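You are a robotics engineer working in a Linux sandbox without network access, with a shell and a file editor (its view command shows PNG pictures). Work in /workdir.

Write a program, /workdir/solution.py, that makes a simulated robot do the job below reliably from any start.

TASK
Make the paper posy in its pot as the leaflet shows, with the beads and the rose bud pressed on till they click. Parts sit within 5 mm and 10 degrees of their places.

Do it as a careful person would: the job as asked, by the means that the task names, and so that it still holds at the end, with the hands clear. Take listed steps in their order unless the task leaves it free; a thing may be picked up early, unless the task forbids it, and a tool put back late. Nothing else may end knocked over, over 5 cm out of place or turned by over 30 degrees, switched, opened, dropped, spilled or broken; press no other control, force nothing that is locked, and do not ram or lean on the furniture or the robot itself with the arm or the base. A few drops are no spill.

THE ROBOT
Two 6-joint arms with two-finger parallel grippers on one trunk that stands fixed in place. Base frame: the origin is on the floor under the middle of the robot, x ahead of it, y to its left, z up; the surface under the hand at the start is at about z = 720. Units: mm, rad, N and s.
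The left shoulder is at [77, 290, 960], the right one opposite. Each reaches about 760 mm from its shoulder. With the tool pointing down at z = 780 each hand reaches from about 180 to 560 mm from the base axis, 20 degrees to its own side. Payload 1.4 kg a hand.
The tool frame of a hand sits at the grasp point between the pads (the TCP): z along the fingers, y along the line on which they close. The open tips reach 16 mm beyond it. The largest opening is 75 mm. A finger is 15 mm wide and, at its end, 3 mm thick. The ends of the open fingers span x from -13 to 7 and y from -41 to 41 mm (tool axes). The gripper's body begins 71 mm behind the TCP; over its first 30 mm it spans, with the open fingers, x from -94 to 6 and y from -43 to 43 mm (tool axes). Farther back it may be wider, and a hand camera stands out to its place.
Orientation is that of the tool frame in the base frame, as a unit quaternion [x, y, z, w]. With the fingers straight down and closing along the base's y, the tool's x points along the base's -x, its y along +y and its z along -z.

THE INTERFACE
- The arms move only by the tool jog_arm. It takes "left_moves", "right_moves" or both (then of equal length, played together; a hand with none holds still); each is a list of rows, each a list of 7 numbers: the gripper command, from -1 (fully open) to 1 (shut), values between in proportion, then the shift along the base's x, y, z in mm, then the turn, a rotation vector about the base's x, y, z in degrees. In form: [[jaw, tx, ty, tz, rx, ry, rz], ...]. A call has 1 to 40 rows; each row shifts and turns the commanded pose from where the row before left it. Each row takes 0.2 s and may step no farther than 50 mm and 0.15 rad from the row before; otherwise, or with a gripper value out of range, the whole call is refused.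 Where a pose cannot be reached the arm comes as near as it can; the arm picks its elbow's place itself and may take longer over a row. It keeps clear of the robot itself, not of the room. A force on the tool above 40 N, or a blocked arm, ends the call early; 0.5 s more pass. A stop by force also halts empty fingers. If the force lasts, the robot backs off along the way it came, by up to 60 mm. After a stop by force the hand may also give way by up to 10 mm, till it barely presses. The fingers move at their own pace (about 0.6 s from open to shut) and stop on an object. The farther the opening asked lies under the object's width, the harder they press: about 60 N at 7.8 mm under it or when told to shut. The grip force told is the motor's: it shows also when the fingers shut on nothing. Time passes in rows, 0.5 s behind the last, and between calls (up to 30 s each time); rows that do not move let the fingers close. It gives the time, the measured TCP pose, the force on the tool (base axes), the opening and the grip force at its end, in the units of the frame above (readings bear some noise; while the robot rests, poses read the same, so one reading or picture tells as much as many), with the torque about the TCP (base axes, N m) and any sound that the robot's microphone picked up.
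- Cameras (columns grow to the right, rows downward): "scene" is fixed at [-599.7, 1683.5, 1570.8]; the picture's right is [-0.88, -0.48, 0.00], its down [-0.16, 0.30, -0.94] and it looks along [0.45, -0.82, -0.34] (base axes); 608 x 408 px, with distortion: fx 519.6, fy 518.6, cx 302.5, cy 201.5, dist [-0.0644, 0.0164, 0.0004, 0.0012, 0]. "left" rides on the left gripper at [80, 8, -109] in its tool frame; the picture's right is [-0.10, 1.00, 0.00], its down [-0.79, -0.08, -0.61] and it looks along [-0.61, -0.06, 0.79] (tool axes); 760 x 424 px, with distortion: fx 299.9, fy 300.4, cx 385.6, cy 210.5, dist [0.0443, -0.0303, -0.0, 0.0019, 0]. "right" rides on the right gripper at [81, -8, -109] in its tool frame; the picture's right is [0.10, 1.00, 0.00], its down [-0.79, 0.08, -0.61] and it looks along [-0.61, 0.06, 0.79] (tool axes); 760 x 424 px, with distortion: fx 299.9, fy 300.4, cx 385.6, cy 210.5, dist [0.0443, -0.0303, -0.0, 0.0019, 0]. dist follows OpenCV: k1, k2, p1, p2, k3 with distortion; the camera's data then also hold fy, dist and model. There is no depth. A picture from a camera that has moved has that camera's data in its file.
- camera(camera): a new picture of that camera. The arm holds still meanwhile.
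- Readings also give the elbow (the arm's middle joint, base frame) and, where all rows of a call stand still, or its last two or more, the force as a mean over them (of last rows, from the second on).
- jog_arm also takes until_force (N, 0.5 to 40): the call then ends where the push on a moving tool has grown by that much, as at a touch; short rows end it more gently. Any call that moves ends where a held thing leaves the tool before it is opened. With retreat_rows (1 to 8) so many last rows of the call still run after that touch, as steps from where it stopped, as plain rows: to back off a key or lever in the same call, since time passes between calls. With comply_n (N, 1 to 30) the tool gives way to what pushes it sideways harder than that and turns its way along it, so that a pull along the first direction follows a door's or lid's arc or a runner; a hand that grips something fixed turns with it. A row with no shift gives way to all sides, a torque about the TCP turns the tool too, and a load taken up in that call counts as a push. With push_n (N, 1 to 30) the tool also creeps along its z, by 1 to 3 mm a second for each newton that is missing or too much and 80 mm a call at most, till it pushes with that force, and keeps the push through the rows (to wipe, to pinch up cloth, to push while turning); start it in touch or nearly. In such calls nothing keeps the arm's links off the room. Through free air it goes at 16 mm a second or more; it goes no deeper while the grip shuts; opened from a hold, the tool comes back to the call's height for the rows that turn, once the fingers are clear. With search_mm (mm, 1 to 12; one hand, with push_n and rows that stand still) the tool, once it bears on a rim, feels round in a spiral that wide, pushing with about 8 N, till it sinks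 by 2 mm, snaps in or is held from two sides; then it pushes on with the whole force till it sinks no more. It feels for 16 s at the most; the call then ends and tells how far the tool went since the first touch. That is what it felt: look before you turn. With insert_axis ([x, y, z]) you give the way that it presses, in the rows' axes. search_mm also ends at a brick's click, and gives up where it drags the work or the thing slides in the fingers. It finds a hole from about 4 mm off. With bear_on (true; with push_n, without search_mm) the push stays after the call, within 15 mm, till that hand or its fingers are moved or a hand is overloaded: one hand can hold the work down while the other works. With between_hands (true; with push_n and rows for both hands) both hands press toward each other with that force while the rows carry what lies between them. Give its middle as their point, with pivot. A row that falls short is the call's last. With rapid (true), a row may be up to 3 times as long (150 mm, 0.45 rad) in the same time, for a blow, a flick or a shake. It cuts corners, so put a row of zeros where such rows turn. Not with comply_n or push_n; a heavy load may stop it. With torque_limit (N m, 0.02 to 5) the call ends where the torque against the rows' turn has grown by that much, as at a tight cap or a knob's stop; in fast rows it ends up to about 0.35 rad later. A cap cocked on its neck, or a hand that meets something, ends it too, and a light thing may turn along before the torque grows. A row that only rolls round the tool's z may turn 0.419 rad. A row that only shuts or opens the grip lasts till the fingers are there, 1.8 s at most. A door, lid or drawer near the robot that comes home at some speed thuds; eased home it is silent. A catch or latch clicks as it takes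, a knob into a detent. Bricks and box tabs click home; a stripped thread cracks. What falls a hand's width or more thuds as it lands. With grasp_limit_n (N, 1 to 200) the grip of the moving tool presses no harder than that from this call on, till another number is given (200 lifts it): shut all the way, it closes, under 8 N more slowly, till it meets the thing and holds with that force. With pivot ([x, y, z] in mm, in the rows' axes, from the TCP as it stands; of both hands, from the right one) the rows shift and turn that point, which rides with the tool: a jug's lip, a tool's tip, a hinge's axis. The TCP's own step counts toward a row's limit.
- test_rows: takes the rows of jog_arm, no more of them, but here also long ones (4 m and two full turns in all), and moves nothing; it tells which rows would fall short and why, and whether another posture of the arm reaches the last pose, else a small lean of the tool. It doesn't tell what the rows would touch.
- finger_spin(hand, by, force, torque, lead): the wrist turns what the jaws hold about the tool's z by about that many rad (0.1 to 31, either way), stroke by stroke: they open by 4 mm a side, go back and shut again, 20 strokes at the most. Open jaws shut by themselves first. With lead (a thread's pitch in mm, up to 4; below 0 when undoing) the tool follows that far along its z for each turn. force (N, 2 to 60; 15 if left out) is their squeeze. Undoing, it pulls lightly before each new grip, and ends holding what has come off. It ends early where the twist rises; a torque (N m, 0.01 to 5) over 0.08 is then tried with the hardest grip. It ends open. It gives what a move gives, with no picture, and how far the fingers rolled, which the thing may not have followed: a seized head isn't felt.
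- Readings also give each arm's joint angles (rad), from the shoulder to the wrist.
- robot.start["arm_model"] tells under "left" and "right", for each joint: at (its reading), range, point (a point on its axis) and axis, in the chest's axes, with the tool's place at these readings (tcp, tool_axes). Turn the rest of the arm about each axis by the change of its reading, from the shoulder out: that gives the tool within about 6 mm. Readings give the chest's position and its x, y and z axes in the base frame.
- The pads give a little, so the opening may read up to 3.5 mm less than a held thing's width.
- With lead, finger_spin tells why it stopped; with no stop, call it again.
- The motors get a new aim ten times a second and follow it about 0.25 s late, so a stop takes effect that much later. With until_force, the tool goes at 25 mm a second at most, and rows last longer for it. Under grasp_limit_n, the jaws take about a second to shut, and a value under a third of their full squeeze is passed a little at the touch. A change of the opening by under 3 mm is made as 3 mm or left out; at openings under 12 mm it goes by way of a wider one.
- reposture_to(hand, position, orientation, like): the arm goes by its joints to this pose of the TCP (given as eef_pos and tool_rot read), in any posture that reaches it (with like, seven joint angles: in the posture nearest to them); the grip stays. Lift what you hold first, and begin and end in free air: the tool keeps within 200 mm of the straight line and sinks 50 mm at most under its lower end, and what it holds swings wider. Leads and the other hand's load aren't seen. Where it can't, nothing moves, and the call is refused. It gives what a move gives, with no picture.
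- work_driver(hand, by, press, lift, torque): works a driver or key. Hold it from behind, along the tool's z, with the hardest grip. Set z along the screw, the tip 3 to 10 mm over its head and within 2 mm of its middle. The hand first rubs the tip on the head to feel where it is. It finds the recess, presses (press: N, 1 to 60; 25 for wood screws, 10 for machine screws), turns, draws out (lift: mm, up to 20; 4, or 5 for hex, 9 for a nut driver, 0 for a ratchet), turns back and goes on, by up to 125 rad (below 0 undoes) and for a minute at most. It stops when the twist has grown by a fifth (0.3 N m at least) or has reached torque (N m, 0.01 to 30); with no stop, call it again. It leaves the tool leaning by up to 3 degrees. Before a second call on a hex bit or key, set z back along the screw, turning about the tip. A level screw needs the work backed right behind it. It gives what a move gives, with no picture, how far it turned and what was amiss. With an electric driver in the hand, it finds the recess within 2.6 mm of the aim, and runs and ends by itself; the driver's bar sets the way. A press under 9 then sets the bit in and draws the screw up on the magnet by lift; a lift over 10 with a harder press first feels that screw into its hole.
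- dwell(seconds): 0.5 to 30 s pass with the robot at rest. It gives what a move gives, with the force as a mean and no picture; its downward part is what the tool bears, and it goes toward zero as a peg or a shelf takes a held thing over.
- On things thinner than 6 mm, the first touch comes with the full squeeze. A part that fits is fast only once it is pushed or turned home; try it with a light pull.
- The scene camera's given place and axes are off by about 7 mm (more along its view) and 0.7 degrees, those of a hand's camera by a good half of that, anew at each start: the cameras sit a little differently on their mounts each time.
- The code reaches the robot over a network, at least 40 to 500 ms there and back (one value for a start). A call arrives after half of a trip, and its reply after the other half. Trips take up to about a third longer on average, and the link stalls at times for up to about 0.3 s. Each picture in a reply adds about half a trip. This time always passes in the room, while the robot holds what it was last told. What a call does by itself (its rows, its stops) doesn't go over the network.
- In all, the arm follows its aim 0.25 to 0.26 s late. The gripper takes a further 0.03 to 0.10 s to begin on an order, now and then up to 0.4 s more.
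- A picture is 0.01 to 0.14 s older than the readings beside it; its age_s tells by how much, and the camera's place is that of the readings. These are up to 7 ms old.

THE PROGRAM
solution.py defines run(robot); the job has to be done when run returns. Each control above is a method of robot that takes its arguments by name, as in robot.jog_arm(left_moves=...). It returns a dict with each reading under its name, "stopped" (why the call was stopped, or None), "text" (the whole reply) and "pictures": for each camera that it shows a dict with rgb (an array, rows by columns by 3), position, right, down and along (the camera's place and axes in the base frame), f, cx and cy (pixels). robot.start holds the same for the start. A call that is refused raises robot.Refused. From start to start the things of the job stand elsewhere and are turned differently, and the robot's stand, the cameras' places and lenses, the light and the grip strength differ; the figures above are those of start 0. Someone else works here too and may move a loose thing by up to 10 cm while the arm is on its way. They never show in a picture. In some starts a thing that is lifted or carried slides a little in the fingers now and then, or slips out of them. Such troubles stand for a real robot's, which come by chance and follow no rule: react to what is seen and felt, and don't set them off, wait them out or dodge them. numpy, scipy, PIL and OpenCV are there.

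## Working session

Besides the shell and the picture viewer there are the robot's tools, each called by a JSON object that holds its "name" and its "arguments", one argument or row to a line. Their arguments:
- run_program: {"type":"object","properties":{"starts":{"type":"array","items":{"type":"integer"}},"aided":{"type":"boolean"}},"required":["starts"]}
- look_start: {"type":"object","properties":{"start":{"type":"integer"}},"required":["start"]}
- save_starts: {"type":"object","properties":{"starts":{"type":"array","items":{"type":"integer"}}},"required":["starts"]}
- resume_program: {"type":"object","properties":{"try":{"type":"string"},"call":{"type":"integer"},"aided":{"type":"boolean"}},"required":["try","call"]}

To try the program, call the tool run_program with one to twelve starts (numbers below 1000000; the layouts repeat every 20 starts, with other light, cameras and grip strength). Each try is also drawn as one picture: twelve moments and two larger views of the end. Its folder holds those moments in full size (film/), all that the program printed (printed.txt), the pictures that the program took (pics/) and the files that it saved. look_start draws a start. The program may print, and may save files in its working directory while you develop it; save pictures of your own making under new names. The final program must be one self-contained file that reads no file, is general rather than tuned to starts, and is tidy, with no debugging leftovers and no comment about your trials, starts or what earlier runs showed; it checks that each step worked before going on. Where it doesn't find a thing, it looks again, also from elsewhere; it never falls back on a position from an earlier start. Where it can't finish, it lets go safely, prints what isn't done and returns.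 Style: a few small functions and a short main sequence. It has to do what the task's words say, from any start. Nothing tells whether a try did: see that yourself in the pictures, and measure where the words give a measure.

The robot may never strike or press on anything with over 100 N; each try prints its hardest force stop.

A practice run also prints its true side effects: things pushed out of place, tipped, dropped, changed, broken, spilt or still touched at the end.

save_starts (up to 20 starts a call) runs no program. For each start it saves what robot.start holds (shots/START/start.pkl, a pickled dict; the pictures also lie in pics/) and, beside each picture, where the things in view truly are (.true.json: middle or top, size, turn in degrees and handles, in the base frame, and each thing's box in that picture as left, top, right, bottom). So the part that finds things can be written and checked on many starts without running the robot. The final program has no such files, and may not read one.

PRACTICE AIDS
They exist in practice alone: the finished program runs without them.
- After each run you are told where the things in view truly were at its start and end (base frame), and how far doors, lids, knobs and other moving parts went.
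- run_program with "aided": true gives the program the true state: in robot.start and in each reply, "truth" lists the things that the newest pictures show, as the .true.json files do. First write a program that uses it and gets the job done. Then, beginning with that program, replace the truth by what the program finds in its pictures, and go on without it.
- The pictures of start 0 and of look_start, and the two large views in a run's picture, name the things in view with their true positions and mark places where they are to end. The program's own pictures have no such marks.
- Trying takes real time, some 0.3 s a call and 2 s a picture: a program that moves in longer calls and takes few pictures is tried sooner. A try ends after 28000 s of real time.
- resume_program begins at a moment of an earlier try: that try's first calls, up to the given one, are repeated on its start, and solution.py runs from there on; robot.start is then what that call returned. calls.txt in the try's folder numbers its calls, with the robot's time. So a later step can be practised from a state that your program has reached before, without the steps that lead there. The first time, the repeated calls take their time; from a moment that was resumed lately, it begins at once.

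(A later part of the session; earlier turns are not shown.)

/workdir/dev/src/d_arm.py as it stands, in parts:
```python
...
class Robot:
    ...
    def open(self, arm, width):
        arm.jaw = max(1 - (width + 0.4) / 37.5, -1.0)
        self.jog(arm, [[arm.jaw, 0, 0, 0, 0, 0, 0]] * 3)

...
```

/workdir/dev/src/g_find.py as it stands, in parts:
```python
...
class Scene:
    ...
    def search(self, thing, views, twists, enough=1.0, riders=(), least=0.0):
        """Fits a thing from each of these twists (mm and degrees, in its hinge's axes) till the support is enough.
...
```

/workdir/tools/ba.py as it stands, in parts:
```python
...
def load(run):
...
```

View /workdir/view/s60.png

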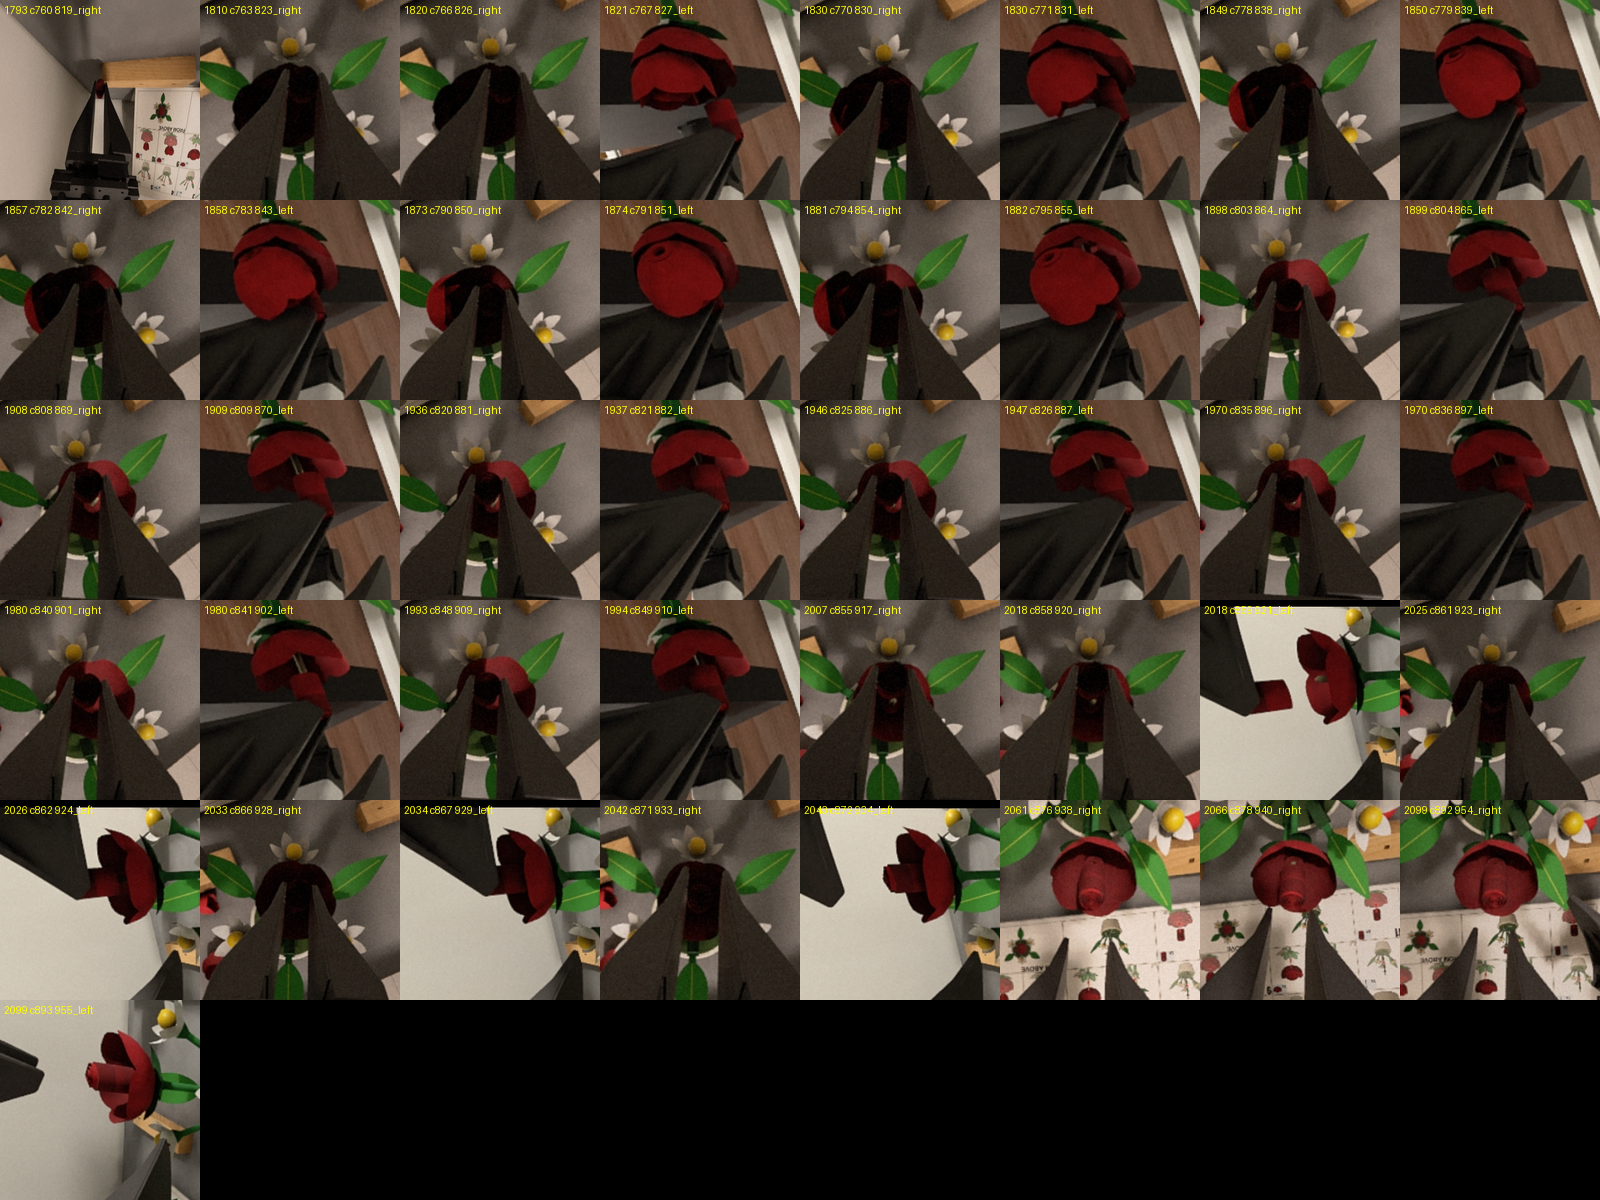

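```bash
cd /workdir && cat > tools/strip_pics.py <<'E'
import glob, json, re, sys, numpy as np
from PIL import Image, ImageDraw
run=sys.argv[1]; t0,t1=float(sys.argv[2]),float(sys.argv[3]); P=np.array([float(v) for v in sys.argv[4].split(',')]); R=float(sys.argv[5]); S=int(sys.argv[6]) if len(sys.argv)>6 else 260
calls=[l.split() for l in open(run+'/calls.txt') if l[0].isdigit()]
cams=[(int(c[0]),float(c[1])) for c in calls if c[3]=='camera']
fs=sorted(glob.glob(run+'/pics/*.png'), key=lambda f:int(re.search(r'pics/(\d+)_',f).group(1)))
fs=[f for f in fs if not f.split('/')[-1].startswith('000_')]
tiles=[]
for f,(n,t) in zip(fs,cams):
    if not t0<=t<=t1: continue
    c=json.load(open(f[:-4]+'.json'))
    d=P-np.array(c['position']); z=d@np.array(c['along']); fx=c['f']
    u=c['cx']+fx*(d@np.array(c['right']))/z; v=c['cy']+fx*(d@np.array(c['down']))/z
    r=fx*R/abs(z)
    im=Image.open(f).convert('RGB')
    if z>0 and 0<u<760 and -20<v<440: im=im.crop((int(u-r),int(v-r),int(u+r),int(v+r)))
    im=im.resize((S,S),Image.LANCZOS).point(lambda x:int(255*(x/255)**0.7))
    ImageDraw.Draw(im).text((4,4),f'{t:.0f} c{n} {f.split("/")[-1][:-4]}',fill=(255,255,0))
    tiles.append(im)
N=1560//S
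W=Image.new('RGB',(N*S,S*((len(tiles)+N-1)//N)))
for i,t in enumerate(tiles): W.paste(t,((i%N)*S,(i//N)*S))
W.save('view/strip.png'); print(len(tiles))
E
python tools/strip_pics.py runs/032_start60 1570 1790 376,-59,920 60; sed -n 1,514p dev/src/i_work.py
```

```text
28


# ---------------------------------------------------------------- going and looking

def travel(scene, arm, goal, effort=500):
    """Moves the arm to a posture if there is a clear way, and tells whether there was."""
    path = route(scene.space(other=scene.robot.other(arm)), arm, goal, effort) if arm.slack(goal) > 0 else None
    if path is not None:
        arm.bias = arm.bias * (0.5 if arm.push.any() else 0)
        scene.robot.follow(arm, path, rest=2)
        arm.take_bearings()
    return path is not None


def go(scene, arm, goal):
    """Moves the arm to a posture; the other one goes home first if it is in the way."""
    other = scene.robot.other(arm)
    if not travel(scene, arm, goal, 100):
        if not parked(other):
            travel(scene, other, home(other))
        if not travel(scene, arm, goal, 1500):
            raise Trouble(f"there is no clear way for the {arm.name} arm")


def parked(arm):
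    return abs(arm.joints - home(arm)).max() < 0.1


def park(scene, arm):
    if not parked(arm):
        go(scene, arm, home(arm))


def spread(scene, arm, width):
    """Sets the opening of an empty hand; at home if the fingers would come near something where they are."""
    if abs(width - arm.opening) > 2:
        space = scene.space()
        if min(space.gap(arm, arm.joints, opening)[0] for opening in np.linspace(arm.opening, width, 6)) < 8:
            park(scene, arm)
    scene.robot.open(arm, width)


def move_to_view(scene, arm, options):
    for joints in options[:40:2]:
        with contextlib.suppress(Trouble):
            if travel(scene, arm, joints, 120):
                return
    raise Trouble("there is no place to look from")


def overlook(scene, point, views, distances=(260, 330, 420)):
    """A view of a point from above, by a free hand and from another side than these views."""
    taken = np.array([unit(view.eye - point) for view in views if view.holds(view.project(point))] + [-Z])

    def cost(directions):
        return 4 * np.maximum((directions @ taken.T).max(1) - 0.75, 0) / 0.25 + 2 * abs(directions[:, 2] - 0.85)

    arm = min((arm for arm in scene.robot.arms if arm.held is None), key=lambda arm: distance_from(arm, point))
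    park(scene, scene.robot.other(arm))
    spread(scene, arm, 75)
    options = plan_view(scene, arm, [point + 10 * Z], cost, distances=distances)
    lowest = scene.bench[2, 3] + (100 if scene.pot.pose is not None else 240)
    move_to_view(scene, arm, options[arm.tool_at(options)[:, 2, 3] > lowest])
    return scene.robot.look(arm)


def seek(scene, thing, views=()):
    """Looks for a thing from new places: round where it last was, then all over the table."""
    if thing not in scene.loose:
        raise Trouble(f"a {thing.name} has gone from its place")
    views, new = list(views), []
    spots = list(scene.spots(thing, views, 2)) if views else [(inverse(scene.bench) @ thing.last)[:2, 3]] * 3
    for spot in spots + LOOKOUTS:
        try:
            new.append(overlook(scene, carry(scene.bench, [*spot, 0]), new))
        except Trouble:
            continue
        if len(views + new) > 1 and scene.find(thing, views + new):
            shot("found", scene, new[-2:], [thing], thing.centre)
            return
    raise Trouble(f"the {thing.name} isn't to be found")


LOOKOUTS = [(70, -300), (-130, -300), (70, 0), (70, 250), (-130, 220), (-130, -40), (190, -310), (190, 300)]


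def confirm(scene, thing, views, twists, label=""):
    """Fits the thing to the views; it is in doubt if they should show it there and don't."""
    before = thing.pose  #dev
    local = thing.local
    support = scene.search(thing, views, twists, 0.33, least=SURE)
    note(label, thing.name, support, twist_between(before, thing.pose) / IN_DEGREES, "" if thing.shown else "HIDDEN")
    shot(label, scene, views, [thing], thing.centre)
    if support < 0.2 and thing.shown:
        doubt(scene, thing, local)


def doubt(scene, thing, local):
    """Takes back the fit of a thing that isn't seen; one that lay on the table counts as lost."""
    thing.local, thing.doubts = local, thing.doubts + 1
    if thing.parent is scene.racks and thing in scene.loose:
        thing.lose()
    raise Trouble(f"the {thing.name} isn't where it should be")


def look_again(scene, thing):
    """Checks from two other sides whether a part is still in its rack or in the posy."""
    views = []
    for _ in range(2):
        views.append(overlook(scene, thing.centre, views, (170, 220, 280)))
        check_pot(scene, views[-1])
    support = scene.search(thing, views, HEIGHTS, 0.33, least=SURE)
    note("again", thing.name, support)
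    shot("again", scene, views, [thing], thing.centre)
    thing.doubts = 0
    if support < 0.15 and thing.shown:
        thing.lose()


def check_pot(scene, view):
    if best_views([view], carry(scene.pot.pose, 30 * Z), 1):
        confirm(scene, scene.pot, [view], SHIFTS, "pot")


def check_neighbours(scene, view, thing):
    """Checks that the things on the table round this one are still there, as far as the view shows them."""
    for other in scene.standing([thing]):
        near = np.linalg.norm((other.centre - thing.centre)[:2]) < other.radius + 150
        if near and other in scene.loose and other.parent is scene.racks and view.depth(other.centre) > 50:
            fit = scene.match(view, [other], [4, 4, 2])
            if fit.counts.sum() > (140 if other is scene.pot else 25) and fit.support() < 0.09:
                note("neighbour", other.name, fit.counts, fit.support())
                doubt(scene, other, other.local)


def check_bud(scene, view):
    """Checks in a close view which way round the bud lies."""
    bud = scene.bud
    if bud.parent is scene.racks and band_shade(bud.pose, view) > 0.15:
        scene.lay(bud, bud.pose @ inverse(bud.rest) @ about(Z, 180) @ bud.rest)
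        raise Trouble("the bud lies the other way round")


def offsets(*ranges):
    """All twists with these values (mm and degrees), the smallest first."""
    twists = grid_of(*ranges).reshape(-1, 6)
    return twists[np.argsort(np.linalg.norm(twists, axis=1))]


STILL = (0,)
SHIFTS = offsets((-6, 0, 6), (-6, 0, 6), STILL, STILL, STILL, STILL)
SLIDES = np.r_[offsets((-7, 0, 7), STILL, (-5, 0, 5), STILL, (-12, 0, 12), STILL),
               offsets(STILL, STILL, STILL, STILL, (-48, -36, -24, 24, 36, 48), STILL)]
SLIPS = offsets(STILL, STILL, (-4, 0, 4), STILL, STILL, STILL)
SWAYS = offsets(STILL, STILL, STILL, (-2, 0, 2), (-2, 0, 2), STILL)
HEIGHTS = offsets(STILL, STILL, (0, 4, 8, 13), STILL, STILL, STILL)


# ---------------------------------------------------------------- taking and setting down

HELD_GIVE, SOFT_GIVE, BALL_GIVE = (1.2, 0.3, 1.2, 0.4, 4, 1), (1.2, 0.6, 1.2, 3, 4, 4), (1.2, 0.3, 1.2, 0, 0, 0)
RELEASED_GIVE, SEATED_GIVE = (0.6, 0.6, 3, 3, 3, 10), (0.3, 0.3, 0.4, 1.5, 1.5, 2)
POT_WEIGHT = 7


def grips(arm, grip):
    """Whether the fingers stand as far apart as the part is wide."""
    return max(0.3 * grip.width, grip.width - (0.45 * grip.width if grip.soft else 4.5)) < arm.opening < grip.width + 2.5


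def sight(scene, thing, view, label=""):
    """Corrects the pose of a thing that is about to be taken; a part of the posy goes by its neighbours too."""
    if thing not in scene.pot.family()[1:]:
        return confirm(scene, thing, [view], SHIFTS if thing in scene.loose else SHIFTS[:1], label)
    check_pot(scene, view)
    things = [scene.pot, *(thing if thing.parent is scene.pot else thing.parent).family()]
    scene.search(things[1], [view], SWAYS, 0.3, things[2:])
    supports = scene.refine(things, [view])
    note(label, np.round(supports, 2))
    shot(label, scene, [view], things, thing.centre)
    if supports[things.index(thing)] < 0.08 and thing.shown:
        doubt(scene, thing, thing.local)


def take(scene, thing, plan):
    """Grips the thing after a close look at it."""
    robot, arm, way = scene.robot, plan.arm, plan.grip.ways(scene.way_to(thing), thing.pose @ plan.hold)
    park(scene, robot.other(arm))
    spread(scene, arm, plan.opening)
    go(scene, arm, arm.reach(pose(way * plan.grip.lengths[-1]) @ thing.pose @ plan.hold))
    sight(scene, thing, view := robot.look(arm), "seen")
    check_neighbours(scene, view, thing)
    if thing is scene.bud:
        check_bud(scene, view)
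    thing.tried.append(plan.hold)
    robot.settle(arm, pose(way * 14) @ thing.pose @ plan.hold, 1.5)
    sight(scene, thing, robot.look(arm), "close")
    tool = thing.pose @ plan.hold
    robot.settle(arm, tool, 0.9)
    robot.shut(arm, plan.grip.force)
    note("gripped", robot.miss, arm.opening, twist_between(tool, arm.tool)[:3])
    if not grips(arm, plan.grip):
        if thing.parent is scene.racks and thing in scene.loose:
            thing.lose()
        raise Trouble(f"the fingers missed the {thing.name}")
    thing.last, thing.tried = thing.pose, []
    off = (carry(inverse(arm.tool), carry(tool, 12 * Z)) - 12 * Z) * [1, 0, 1]
    give = SOFT_GIVE if plan.grip.soft else BALL_GIVE if thing.form is BEAD else HELD_GIVE
    thing.attach(arm, arm.tool @ pose(off) @ inverse(plan.hold), give, arm.tool @ shift(z=10))
    arm.held, arm.grip = thing, plan.grip
    if plan.grip.soft:
        thing.shape = thing.form.squashed(plan.hold[:3, 1], min((arm.opening + 0.3) / plan.grip.width, 1))
        thing.forms.append(thing.shape)


def lift(scene, arm, step):
    arm.push = scene.bench[:3, 2] * POT_WEIGHT * (arm.held is scene.pot)
    scene.robot.settle(arm, pose(step) @ arm.tool, 4)
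    note("lifted", arm.opening)
    if arm.held.form is not LEAF:
        confirm(scene, arm.held, [scene.robot.look(arm)], SLIDES, "lifted")


def let_go(scene, arm, way, length, spare=3):
    """Opens the fingers a little and draws them off along the way."""
    arm.held = None
    scene.robot.open(arm, arm.grip.width + spare)
    if arm.opening < arm.grip.width + 0.8:
        scene.robot.open(arm, arm.grip.width + spare + 1.5)
    note("let go", arm.opening)
    scene.robot.follow(arm, straight(arm, arm.tool, pose(way * length) @ arm.tool), rest=2)


def set_down(scene, arm, goal, height):
    robot, thing, up = scene.robot, arm.held, scene.bench[:3, 2]
    go(scene, arm, arm.reach(pose(up * height) @ goal @ inverse(thing.local)))
    local, view = thing.local, robot.look(arm)
    check_neighbours(scene, view, thing)
    with contextlib.suppress(Trouble):
        confirm(scene, thing, [view], SLIDES, "carried")
    tool = goal @ inverse(local if thing.has_turned(local) else thing.local)
    robot.settle(arm, pose(up * 5) @ tool, 2)
    if arm.push.any():
        robot.follow(arm, straight(arm, arm.tool, tool, 2))
        arm.push, arm.bias = np.zeros(3), np.zeros(6)
    robot.settle(arm, tool, 1.5, tries=2)
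    scene.lay(thing, goal)
    let_go(scene, arm, arm.grip.ways(up, arm.tool), arm.grip.lengths[-1], 9)
    confirm(scene, thing, [robot.look(arm)], SHIFTS, "set down")


def fetch(scene, thing, plan, height=LIFT):
    if plan.arm.held is not thing:
        way = plan.grip.ways(scene.way_to(thing), thing.pose @ plan.hold)
        take(scene, thing, plan)
        lift(scene, plan.arm, way * min(height, plan.grip.lengths[-1]))


def shift_to(scene, thing, plan):
    if plan is None:
        raise Trouble(f"there is no way to move the {thing.name}")
    note("===== move", thing.name, plan.arm.name, plan.merit, plan.goal[:2, 3])
    height = 16 if np.linalg.norm((plan.goal - thing.pose)[:3, 3]) < 25 else LIFT
    fetch(scene, thing, plan, height)
    set_down(scene, plan.arm, plan.goal, height)


def lay_down(scene, arm):
    """Puts what the hand holds on a free spot of the table, however it sits in the fingers."""
    thing, up = arm.held, scene.bench[:3, 2]
    places, room = room_on_table(scene, [thing])
    costs = abs(distance_from(arm, places[:, :3, 3]) - 370) - 3 * np.minimum(room - thing.radius, 70)
    points, space = np.r_[arm.carried, gripper(round(arm.opening)).corners], scene.space([thing])
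    tools = [aimed((0, 0, 0), yaw, pitch) for yaw in range(-90, 91, 30) for pitch in (0, 15, 30)]
    tools = np.array([shift(z=1 - carry(tool, points)[:, 2].min()) @ tool for tool in tools])
    tools = np.concatenate([place @ tools for place in spread_out(places, costs, 40, 10)])
    tool = tools[ease(space, arm, shift(z=2) @ tools, arm.grip.width + 10, up, SET_DOWN).argmax()]
    note("===== lay down", thing.name, tool[:3, 3])
    go(scene, arm, arm.reach(pose(up * LIFT) @ tool))
    scene.robot.settle(arm, tool, 1.5, tries=3)
    thing.lose()
    let_go(scene, arm, up, LIFT, 9)


def drag(scene, thing):
    """Slides a flat part out of a place where it can't be gripped."""
    robot, up, (arm, tool, step) = scene.robot, scene.bench[:3, 2], plan_drag(scene, thing)
    note("===== drag", thing.name, arm.name, step, tool[:3, 1], tool[:3, 2])
    hold = inverse(thing.pose) @ tool
    park(scene, robot.other(arm))
    spread(scene, arm, 0)
    robot.shut(arm, 20)
    go(scene, arm, arm.reach(pose(up * 25) @ tool))
    confirm(scene, thing, [robot.look(arm)], SHIFTS, "seen")
    tool = thing.pose @ hold
    robot.settle(arm, pose(up * 4) @ tool, 1.2)
    arm.push = -3 * up
    robot.follow(arm, straight(arm, arm.tool, tool, 2), rest=2)
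    robot.follow(arm, straight(arm, tool, pose(step) @ tool, 2))
    note("dragged", twist_between(pose(step) @ tool, arm.tool)[:3], arm.force)
    arm.push = np.zeros(3)
    scene.lay(thing, pose(step) @ thing.pose)
    robot.follow(arm, straight(arm, arm.tool, pose(up * 25) @ arm.tool), rest=2)
    thing.lose()


def relay(scene, thing, onward=None):
    """Brings a loose part to a better place on the table."""
    plan = plan_relay(scene, thing, onward)
    if plan is None and isinstance(thing.parent, Arm):
        thing.local = thing.first
        plan = plan_relay(scene, thing)
    if plan is None and isinstance(thing.parent, Arm):
        lay_down(scene, thing.parent)
    elif plan is None and thing.form in (CALYX, FLOWER) and thing.parent is scene.racks:
        drag(scene, thing)
    else:
        shift_to(scene, thing, plan)


# ---------------------------------------------------------------- fitting

AIMS = [(0, 0), (0, 0), (1.2, 0), (-1.2, 0), (0, 1.2), (0, -1.2)]


def press(robot, arm, tool, axis):
    """Goes on to the pose, pushing harder and harder against the axis, till it clicks or the hand strays."""
    clicks = robot.clicks
    for force in range(3, 34, 3):
        off = (arm.tool - tool)[:3, 3]
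        if robot.clicks > clicks or off @ axis < -3 - 0.15 * force or np.linalg.norm(np.cross(off, axis)) > 4 + 0.15 * force:
            break
        arm.push = -axis * force
        robot.follow(arm, [arm.reach(pose(max(off @ axis - 3, 0) * axis) @ tool)], rest=2)
        note("press", force, arm.force @ axis, arm.force, twist_between(tool, arm.tool)[:3] @ axis, twist_between(tool, arm.tool)[:3], robot.clicks - clicks)
    arm.push = np.zeros(3)
    robot.follow(arm, [arm.reach(pose(max((arm.tool - tool)[:3, 3] @ axis, 0) * axis) @ tool)], rest=2)


class Fitting:
    """One hand brings a part to its seat while the other one's camera watches from the side."""

    def __init__(self, scene, arm, seat, goal):
        self.scene, self.robot, self.thing, self.seat, self.arm = scene, scene.robot, arm.held, seat, arm
        goal = inverse(seat.pose) @ goal
        self.drop, self.spin, self.hold, self.clicks = goal[2, 3], pose(axes=goal[:3, :3]), arm.held.local, scene.robot.clicks
        self.aim = (0, 0)

    @property
    def axis(self):
        return self.seat.pose[:3, 2]

    @property
    def height(self):
        return self.seat.offset(self.thing)[1]

    def tool_for(self, height, x=0.0, y=0.0):
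        return self.seat.pose @ shift(*self.aim) @ shift(x, y, height) @ self.spin @ inverse(self.thing.local)

    def watch(self):
        scene, seat, other = self.scene, self.seat, self.robot.other(self.arm)
        tools = np.array([self.tool_for(height) for height in (seat.entry, self.drop, self.drop + 45)])
        mouth = carry(seat.pose, seat.entry * Z)
        own = unit(np.cross(self.axis, (tools[0] @ self.arm.mount)[:3, 3] - mouth))

        def cost(directions):
            return 3 * abs(directions @ self.axis - 0.3) + 8 * (1 - abs(directions @ own)) ** 2

        spread(scene, other, 75)
        marks = [mouth + self.axis, mouth + 6 * self.axis]
        move_to_view(scene, other, plan_view(scene, other, marks, cost, [self.thing, *self.hosts()], self.arm.reach(tools)))

    def hosts(self):
        """The pot, and the stem with what is on it."""
        host = self.seat.host
        on_it = [thing for thing in self.scene.placed([self.thing]) if thing.parent is host is not self.scene.pot]
        return list(dict.fromkeys([self.scene.pot, host, *on_it]))

    def measure(self, label=""):
        scene, thing, seat = self.scene, self.thing, self.seat
        views = own, side = self.robot.look(self.arm), self.robot.look(self.robot.other(self.arm))
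        scene.pot.local = inverse(scene.bench) @ pose(scene.match(own, self.hosts(), [2.5, 2.5, 1]).x) @ scene.pot.pose
        moved = scene.match(side, self.hosts(), [3, 3, 3]).x
        side.camera, side.jaws = pose(-moved) @ side.camera, side.jaws - moved
        own.give, side.give = 0.3, 1.2
        if seat.host is scene.long_stem:
            scene.search(seat.host, views, SWAYS, 0.33, self.hosts()[2:])
        local, held = thing.local, thing.parent is self.arm
        buried = held and seat.clicks and self.height < seat.entry - 1.4
        if held and not buried:
            scene.search(thing, views, SLIDES, 0.4, least=0.36)
        if not buried:
            scene.search(thing, views, SLIPS if held else HEIGHTS, least=SURE)
        things = [*self.hosts(), thing]
        supports = scene.refine(things, views)
        note(label, np.round(supports, 2), (inverse(seat.pose) @ thing.pose)[:3, 3] - seat.entry * Z, "lean", seat.offset(thing)[2],
             "pot", scene.pot.pose[:3, 3], "side", moved, "in hand", twist_between(thing.first, thing.local) / IN_DEGREES if thing.parent is self.arm else "")
        shot(label, scene, views, things, carry(seat.pose, seat.entry * Z))
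        if max(supports[:-1]) < 0.2:
            doubt(scene, scene.pot, scene.pot.local)
        if supports[-1] < 0.17 and thing.shown and not buried:
            doubt(scene, thing, local)
        if held and thing.has_turned(self.hold):
            raise Trouble(f"the {thing.name} has turned in the fingers")

    def hover(self, height, tolerance):
        across = np.diag([1, 1, 0.3]) @ self.seat.pose[:3, :3].T
        self.robot.settle(self.arm, self.tool_for(height), tolerance, self.thing.local[:3, 3], across)

    def advance(self):
        """Goes on by a step so short that it presses only lightly where it is blocked."""
        goal = self.tool_for(max(min(self.height, self.seat.entry) - 3, self.drop))
        self.robot.follow(self.arm, straight(self.arm, self.arm.tool, goal, 1.5))
        note("  advanced", (inverse(self.seat.pose) @ self.thing.pose)[:3, 3] - self.seat.entry * Z, self.arm.force)

    def rub(self, radius):
        angles = np.arange(16) * np.pi / 4
        ring = radius * np.minimum(np.sin(angles / 4) * 2, 1) * np.array([np.cos(angles), np.sin(angles)])
        self.arm.push = -2.5 * self.axis
        self.robot.follow(self.arm, self.arm.reach(np.array([self.tool_for(self.seat.entry - 1, *xy) for xy in ring.T])))
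        self.arm.push = np.zeros(3)
        note("  rubbed", (inverse(self.seat.pose) @ self.thing.pose)[:3, 3] - self.seat.entry * Z, self.arm.force)

    def feed(self):
        """Feeds the part in; where a firmly held one bears on the rim, it is rubbed round on it."""
        self.advance()
        for radius in (0, 0.9, 1.6, 0):
            if self.height < self.seat.entry - 3:
                break
            if radius and self.height > self.seat.entry - 1.4 and not self.arm.grip.soft:
                self.rub(radius)
            self.advance()

    def enter(self):
        entry = self.seat.entry
        go(self.scene, self.arm, self.arm.reach(self.tool_for(entry + 20)))
        check_pot(self.scene, self.robot.look(self.arm))
        self.watch()
        self.measure("above")
        for aim in AIMS:
            self.aim = aim
            self.hover(entry + 3, 0.8)
            self.measure("near")
            self.hover(entry + 1.5, 0.45)
            note("  hover", self.robot.miss)
            self.feed()
            self.measure("fed")
            aside, height, _ = self.seat.offset(self.thing)
            if height < entry - 2 and aside < 2:
                self.aim = (0, 0)
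                return
            self.hover(entry + 6, 2)
        self.thing.doubts += 1
        raise Trouble(f"the {self.thing.name} doesn't go in")

    def lower(self):
        self.robot.settle(self.arm, self.tool_for(self.drop), 1.5, self.thing.local[:3, 3], self.axis[None], 2)
        note("down", (inverse(self.seat.pose) @ self.thing.pose)[:3, 3], self.arm.force)

    def press(self):
        with contextlib.suppress(Trouble):
            press(self.robot, self.arm, self.tool_for(0), self.axis)
        self.arm.push = np.zeros(3)
        self.seat.clicked = self.robot.clicks > self.clicks

    def leave(self):
        scene, thing, seat = self.scene, self.thing, self.seat
        fingertips = carry(inverse(seat.pose), carry(self.arm.tool, 15 * Z))[2]
        place = seat.pose if thing.form in (SHORT_STEM, LONG_STEM) else seat.pose @ self.spin
        thing.attach(seat.host, place, RELEASED_GIVE)
        let_go(scene, self.arm, self.axis, max(self.drop + thing.height - fingertips + 14, 30), 1.5 if thing is scene.bud else 3)
        self.measure("released")
        thing.attach(seat.host, thing.pose, SEATED_GIVE)


def fit_on(scene, thing, seat, plan):
    note("===== fit", thing.name, plan.arm.name, plan.merit, "tilt", angle_between(plan.hold[:3, 2], -Z), "drop", (inverse(seat.pose) @ plan.goal)[2, 3])
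    fetch(scene, thing, plan)
    fitting = Fitting(scene, plan.arm, seat, plan.goal)
    fitting.enter()
    (fitting.press if thing.form is BEAD else fitting.lower)()
    fitting.leave()


def put_back(scene, arm):
    """Stands a held leaf or stem in its rack again, by feel."""
    thing, seat = arm.held, Seat(scene.racks, inverse(scene.bench) @ arm.held.last, 21)
    fitting = Fitting(scene, arm, seat, seat.goals(1)[0])
    note("===== put back", thing.name)
    park(scene, scene.robot.other(arm))
    go(scene, arm, arm.reach(fitting.tool_for(LIFT)))
    for _ in range(5):
        fitting.hover(seat.entry + 2, 0.5)
        fitting.feed()
        if fitting.height < seat.entry - 3:
            fitting.lower()
            thing.attach(scene.racks, seat.pose, RACKED_GIVE)
            return let_go(scene, arm, fitting.axis, LIFT + 15)
    raise Trouble(f"the {thing.name} doesn't go back into its rack")


def bring_home(scene, thing, seat):
    """Takes hold of a part that is on its way in already, and pushes it home or presses it on."""
    grip = BUD_FROM_ABOVE if thing is scene.bud else GRIPS[thing.form]
    goal = max(seat.goals(0 if seat.clicks else seat.drops[-1] / 2), key=lambda goal: goal[:3, 0] @ thing.pose[:3, 0])
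    plan = plan_move(scene, thing, goal[None], seat.pose[:3, 2], (8, 20), grip)
    if plan is None:
        raise Trouble(f"there is no way to bring the {thing.name} home")
    note("===== bring home", thing.name, plan.arm.name, plan.merit, "tilt", angle_between(plan.hold[:3, 2], -Z), plan.opening)
    take(scene, thing, plan)
    fitting = Fitting(scene, plan.arm, seat, plan.goal)
    fitting.watch()
    (fitting.press if seat.clicks else fitting.lower)()
    fitting.leave()
```

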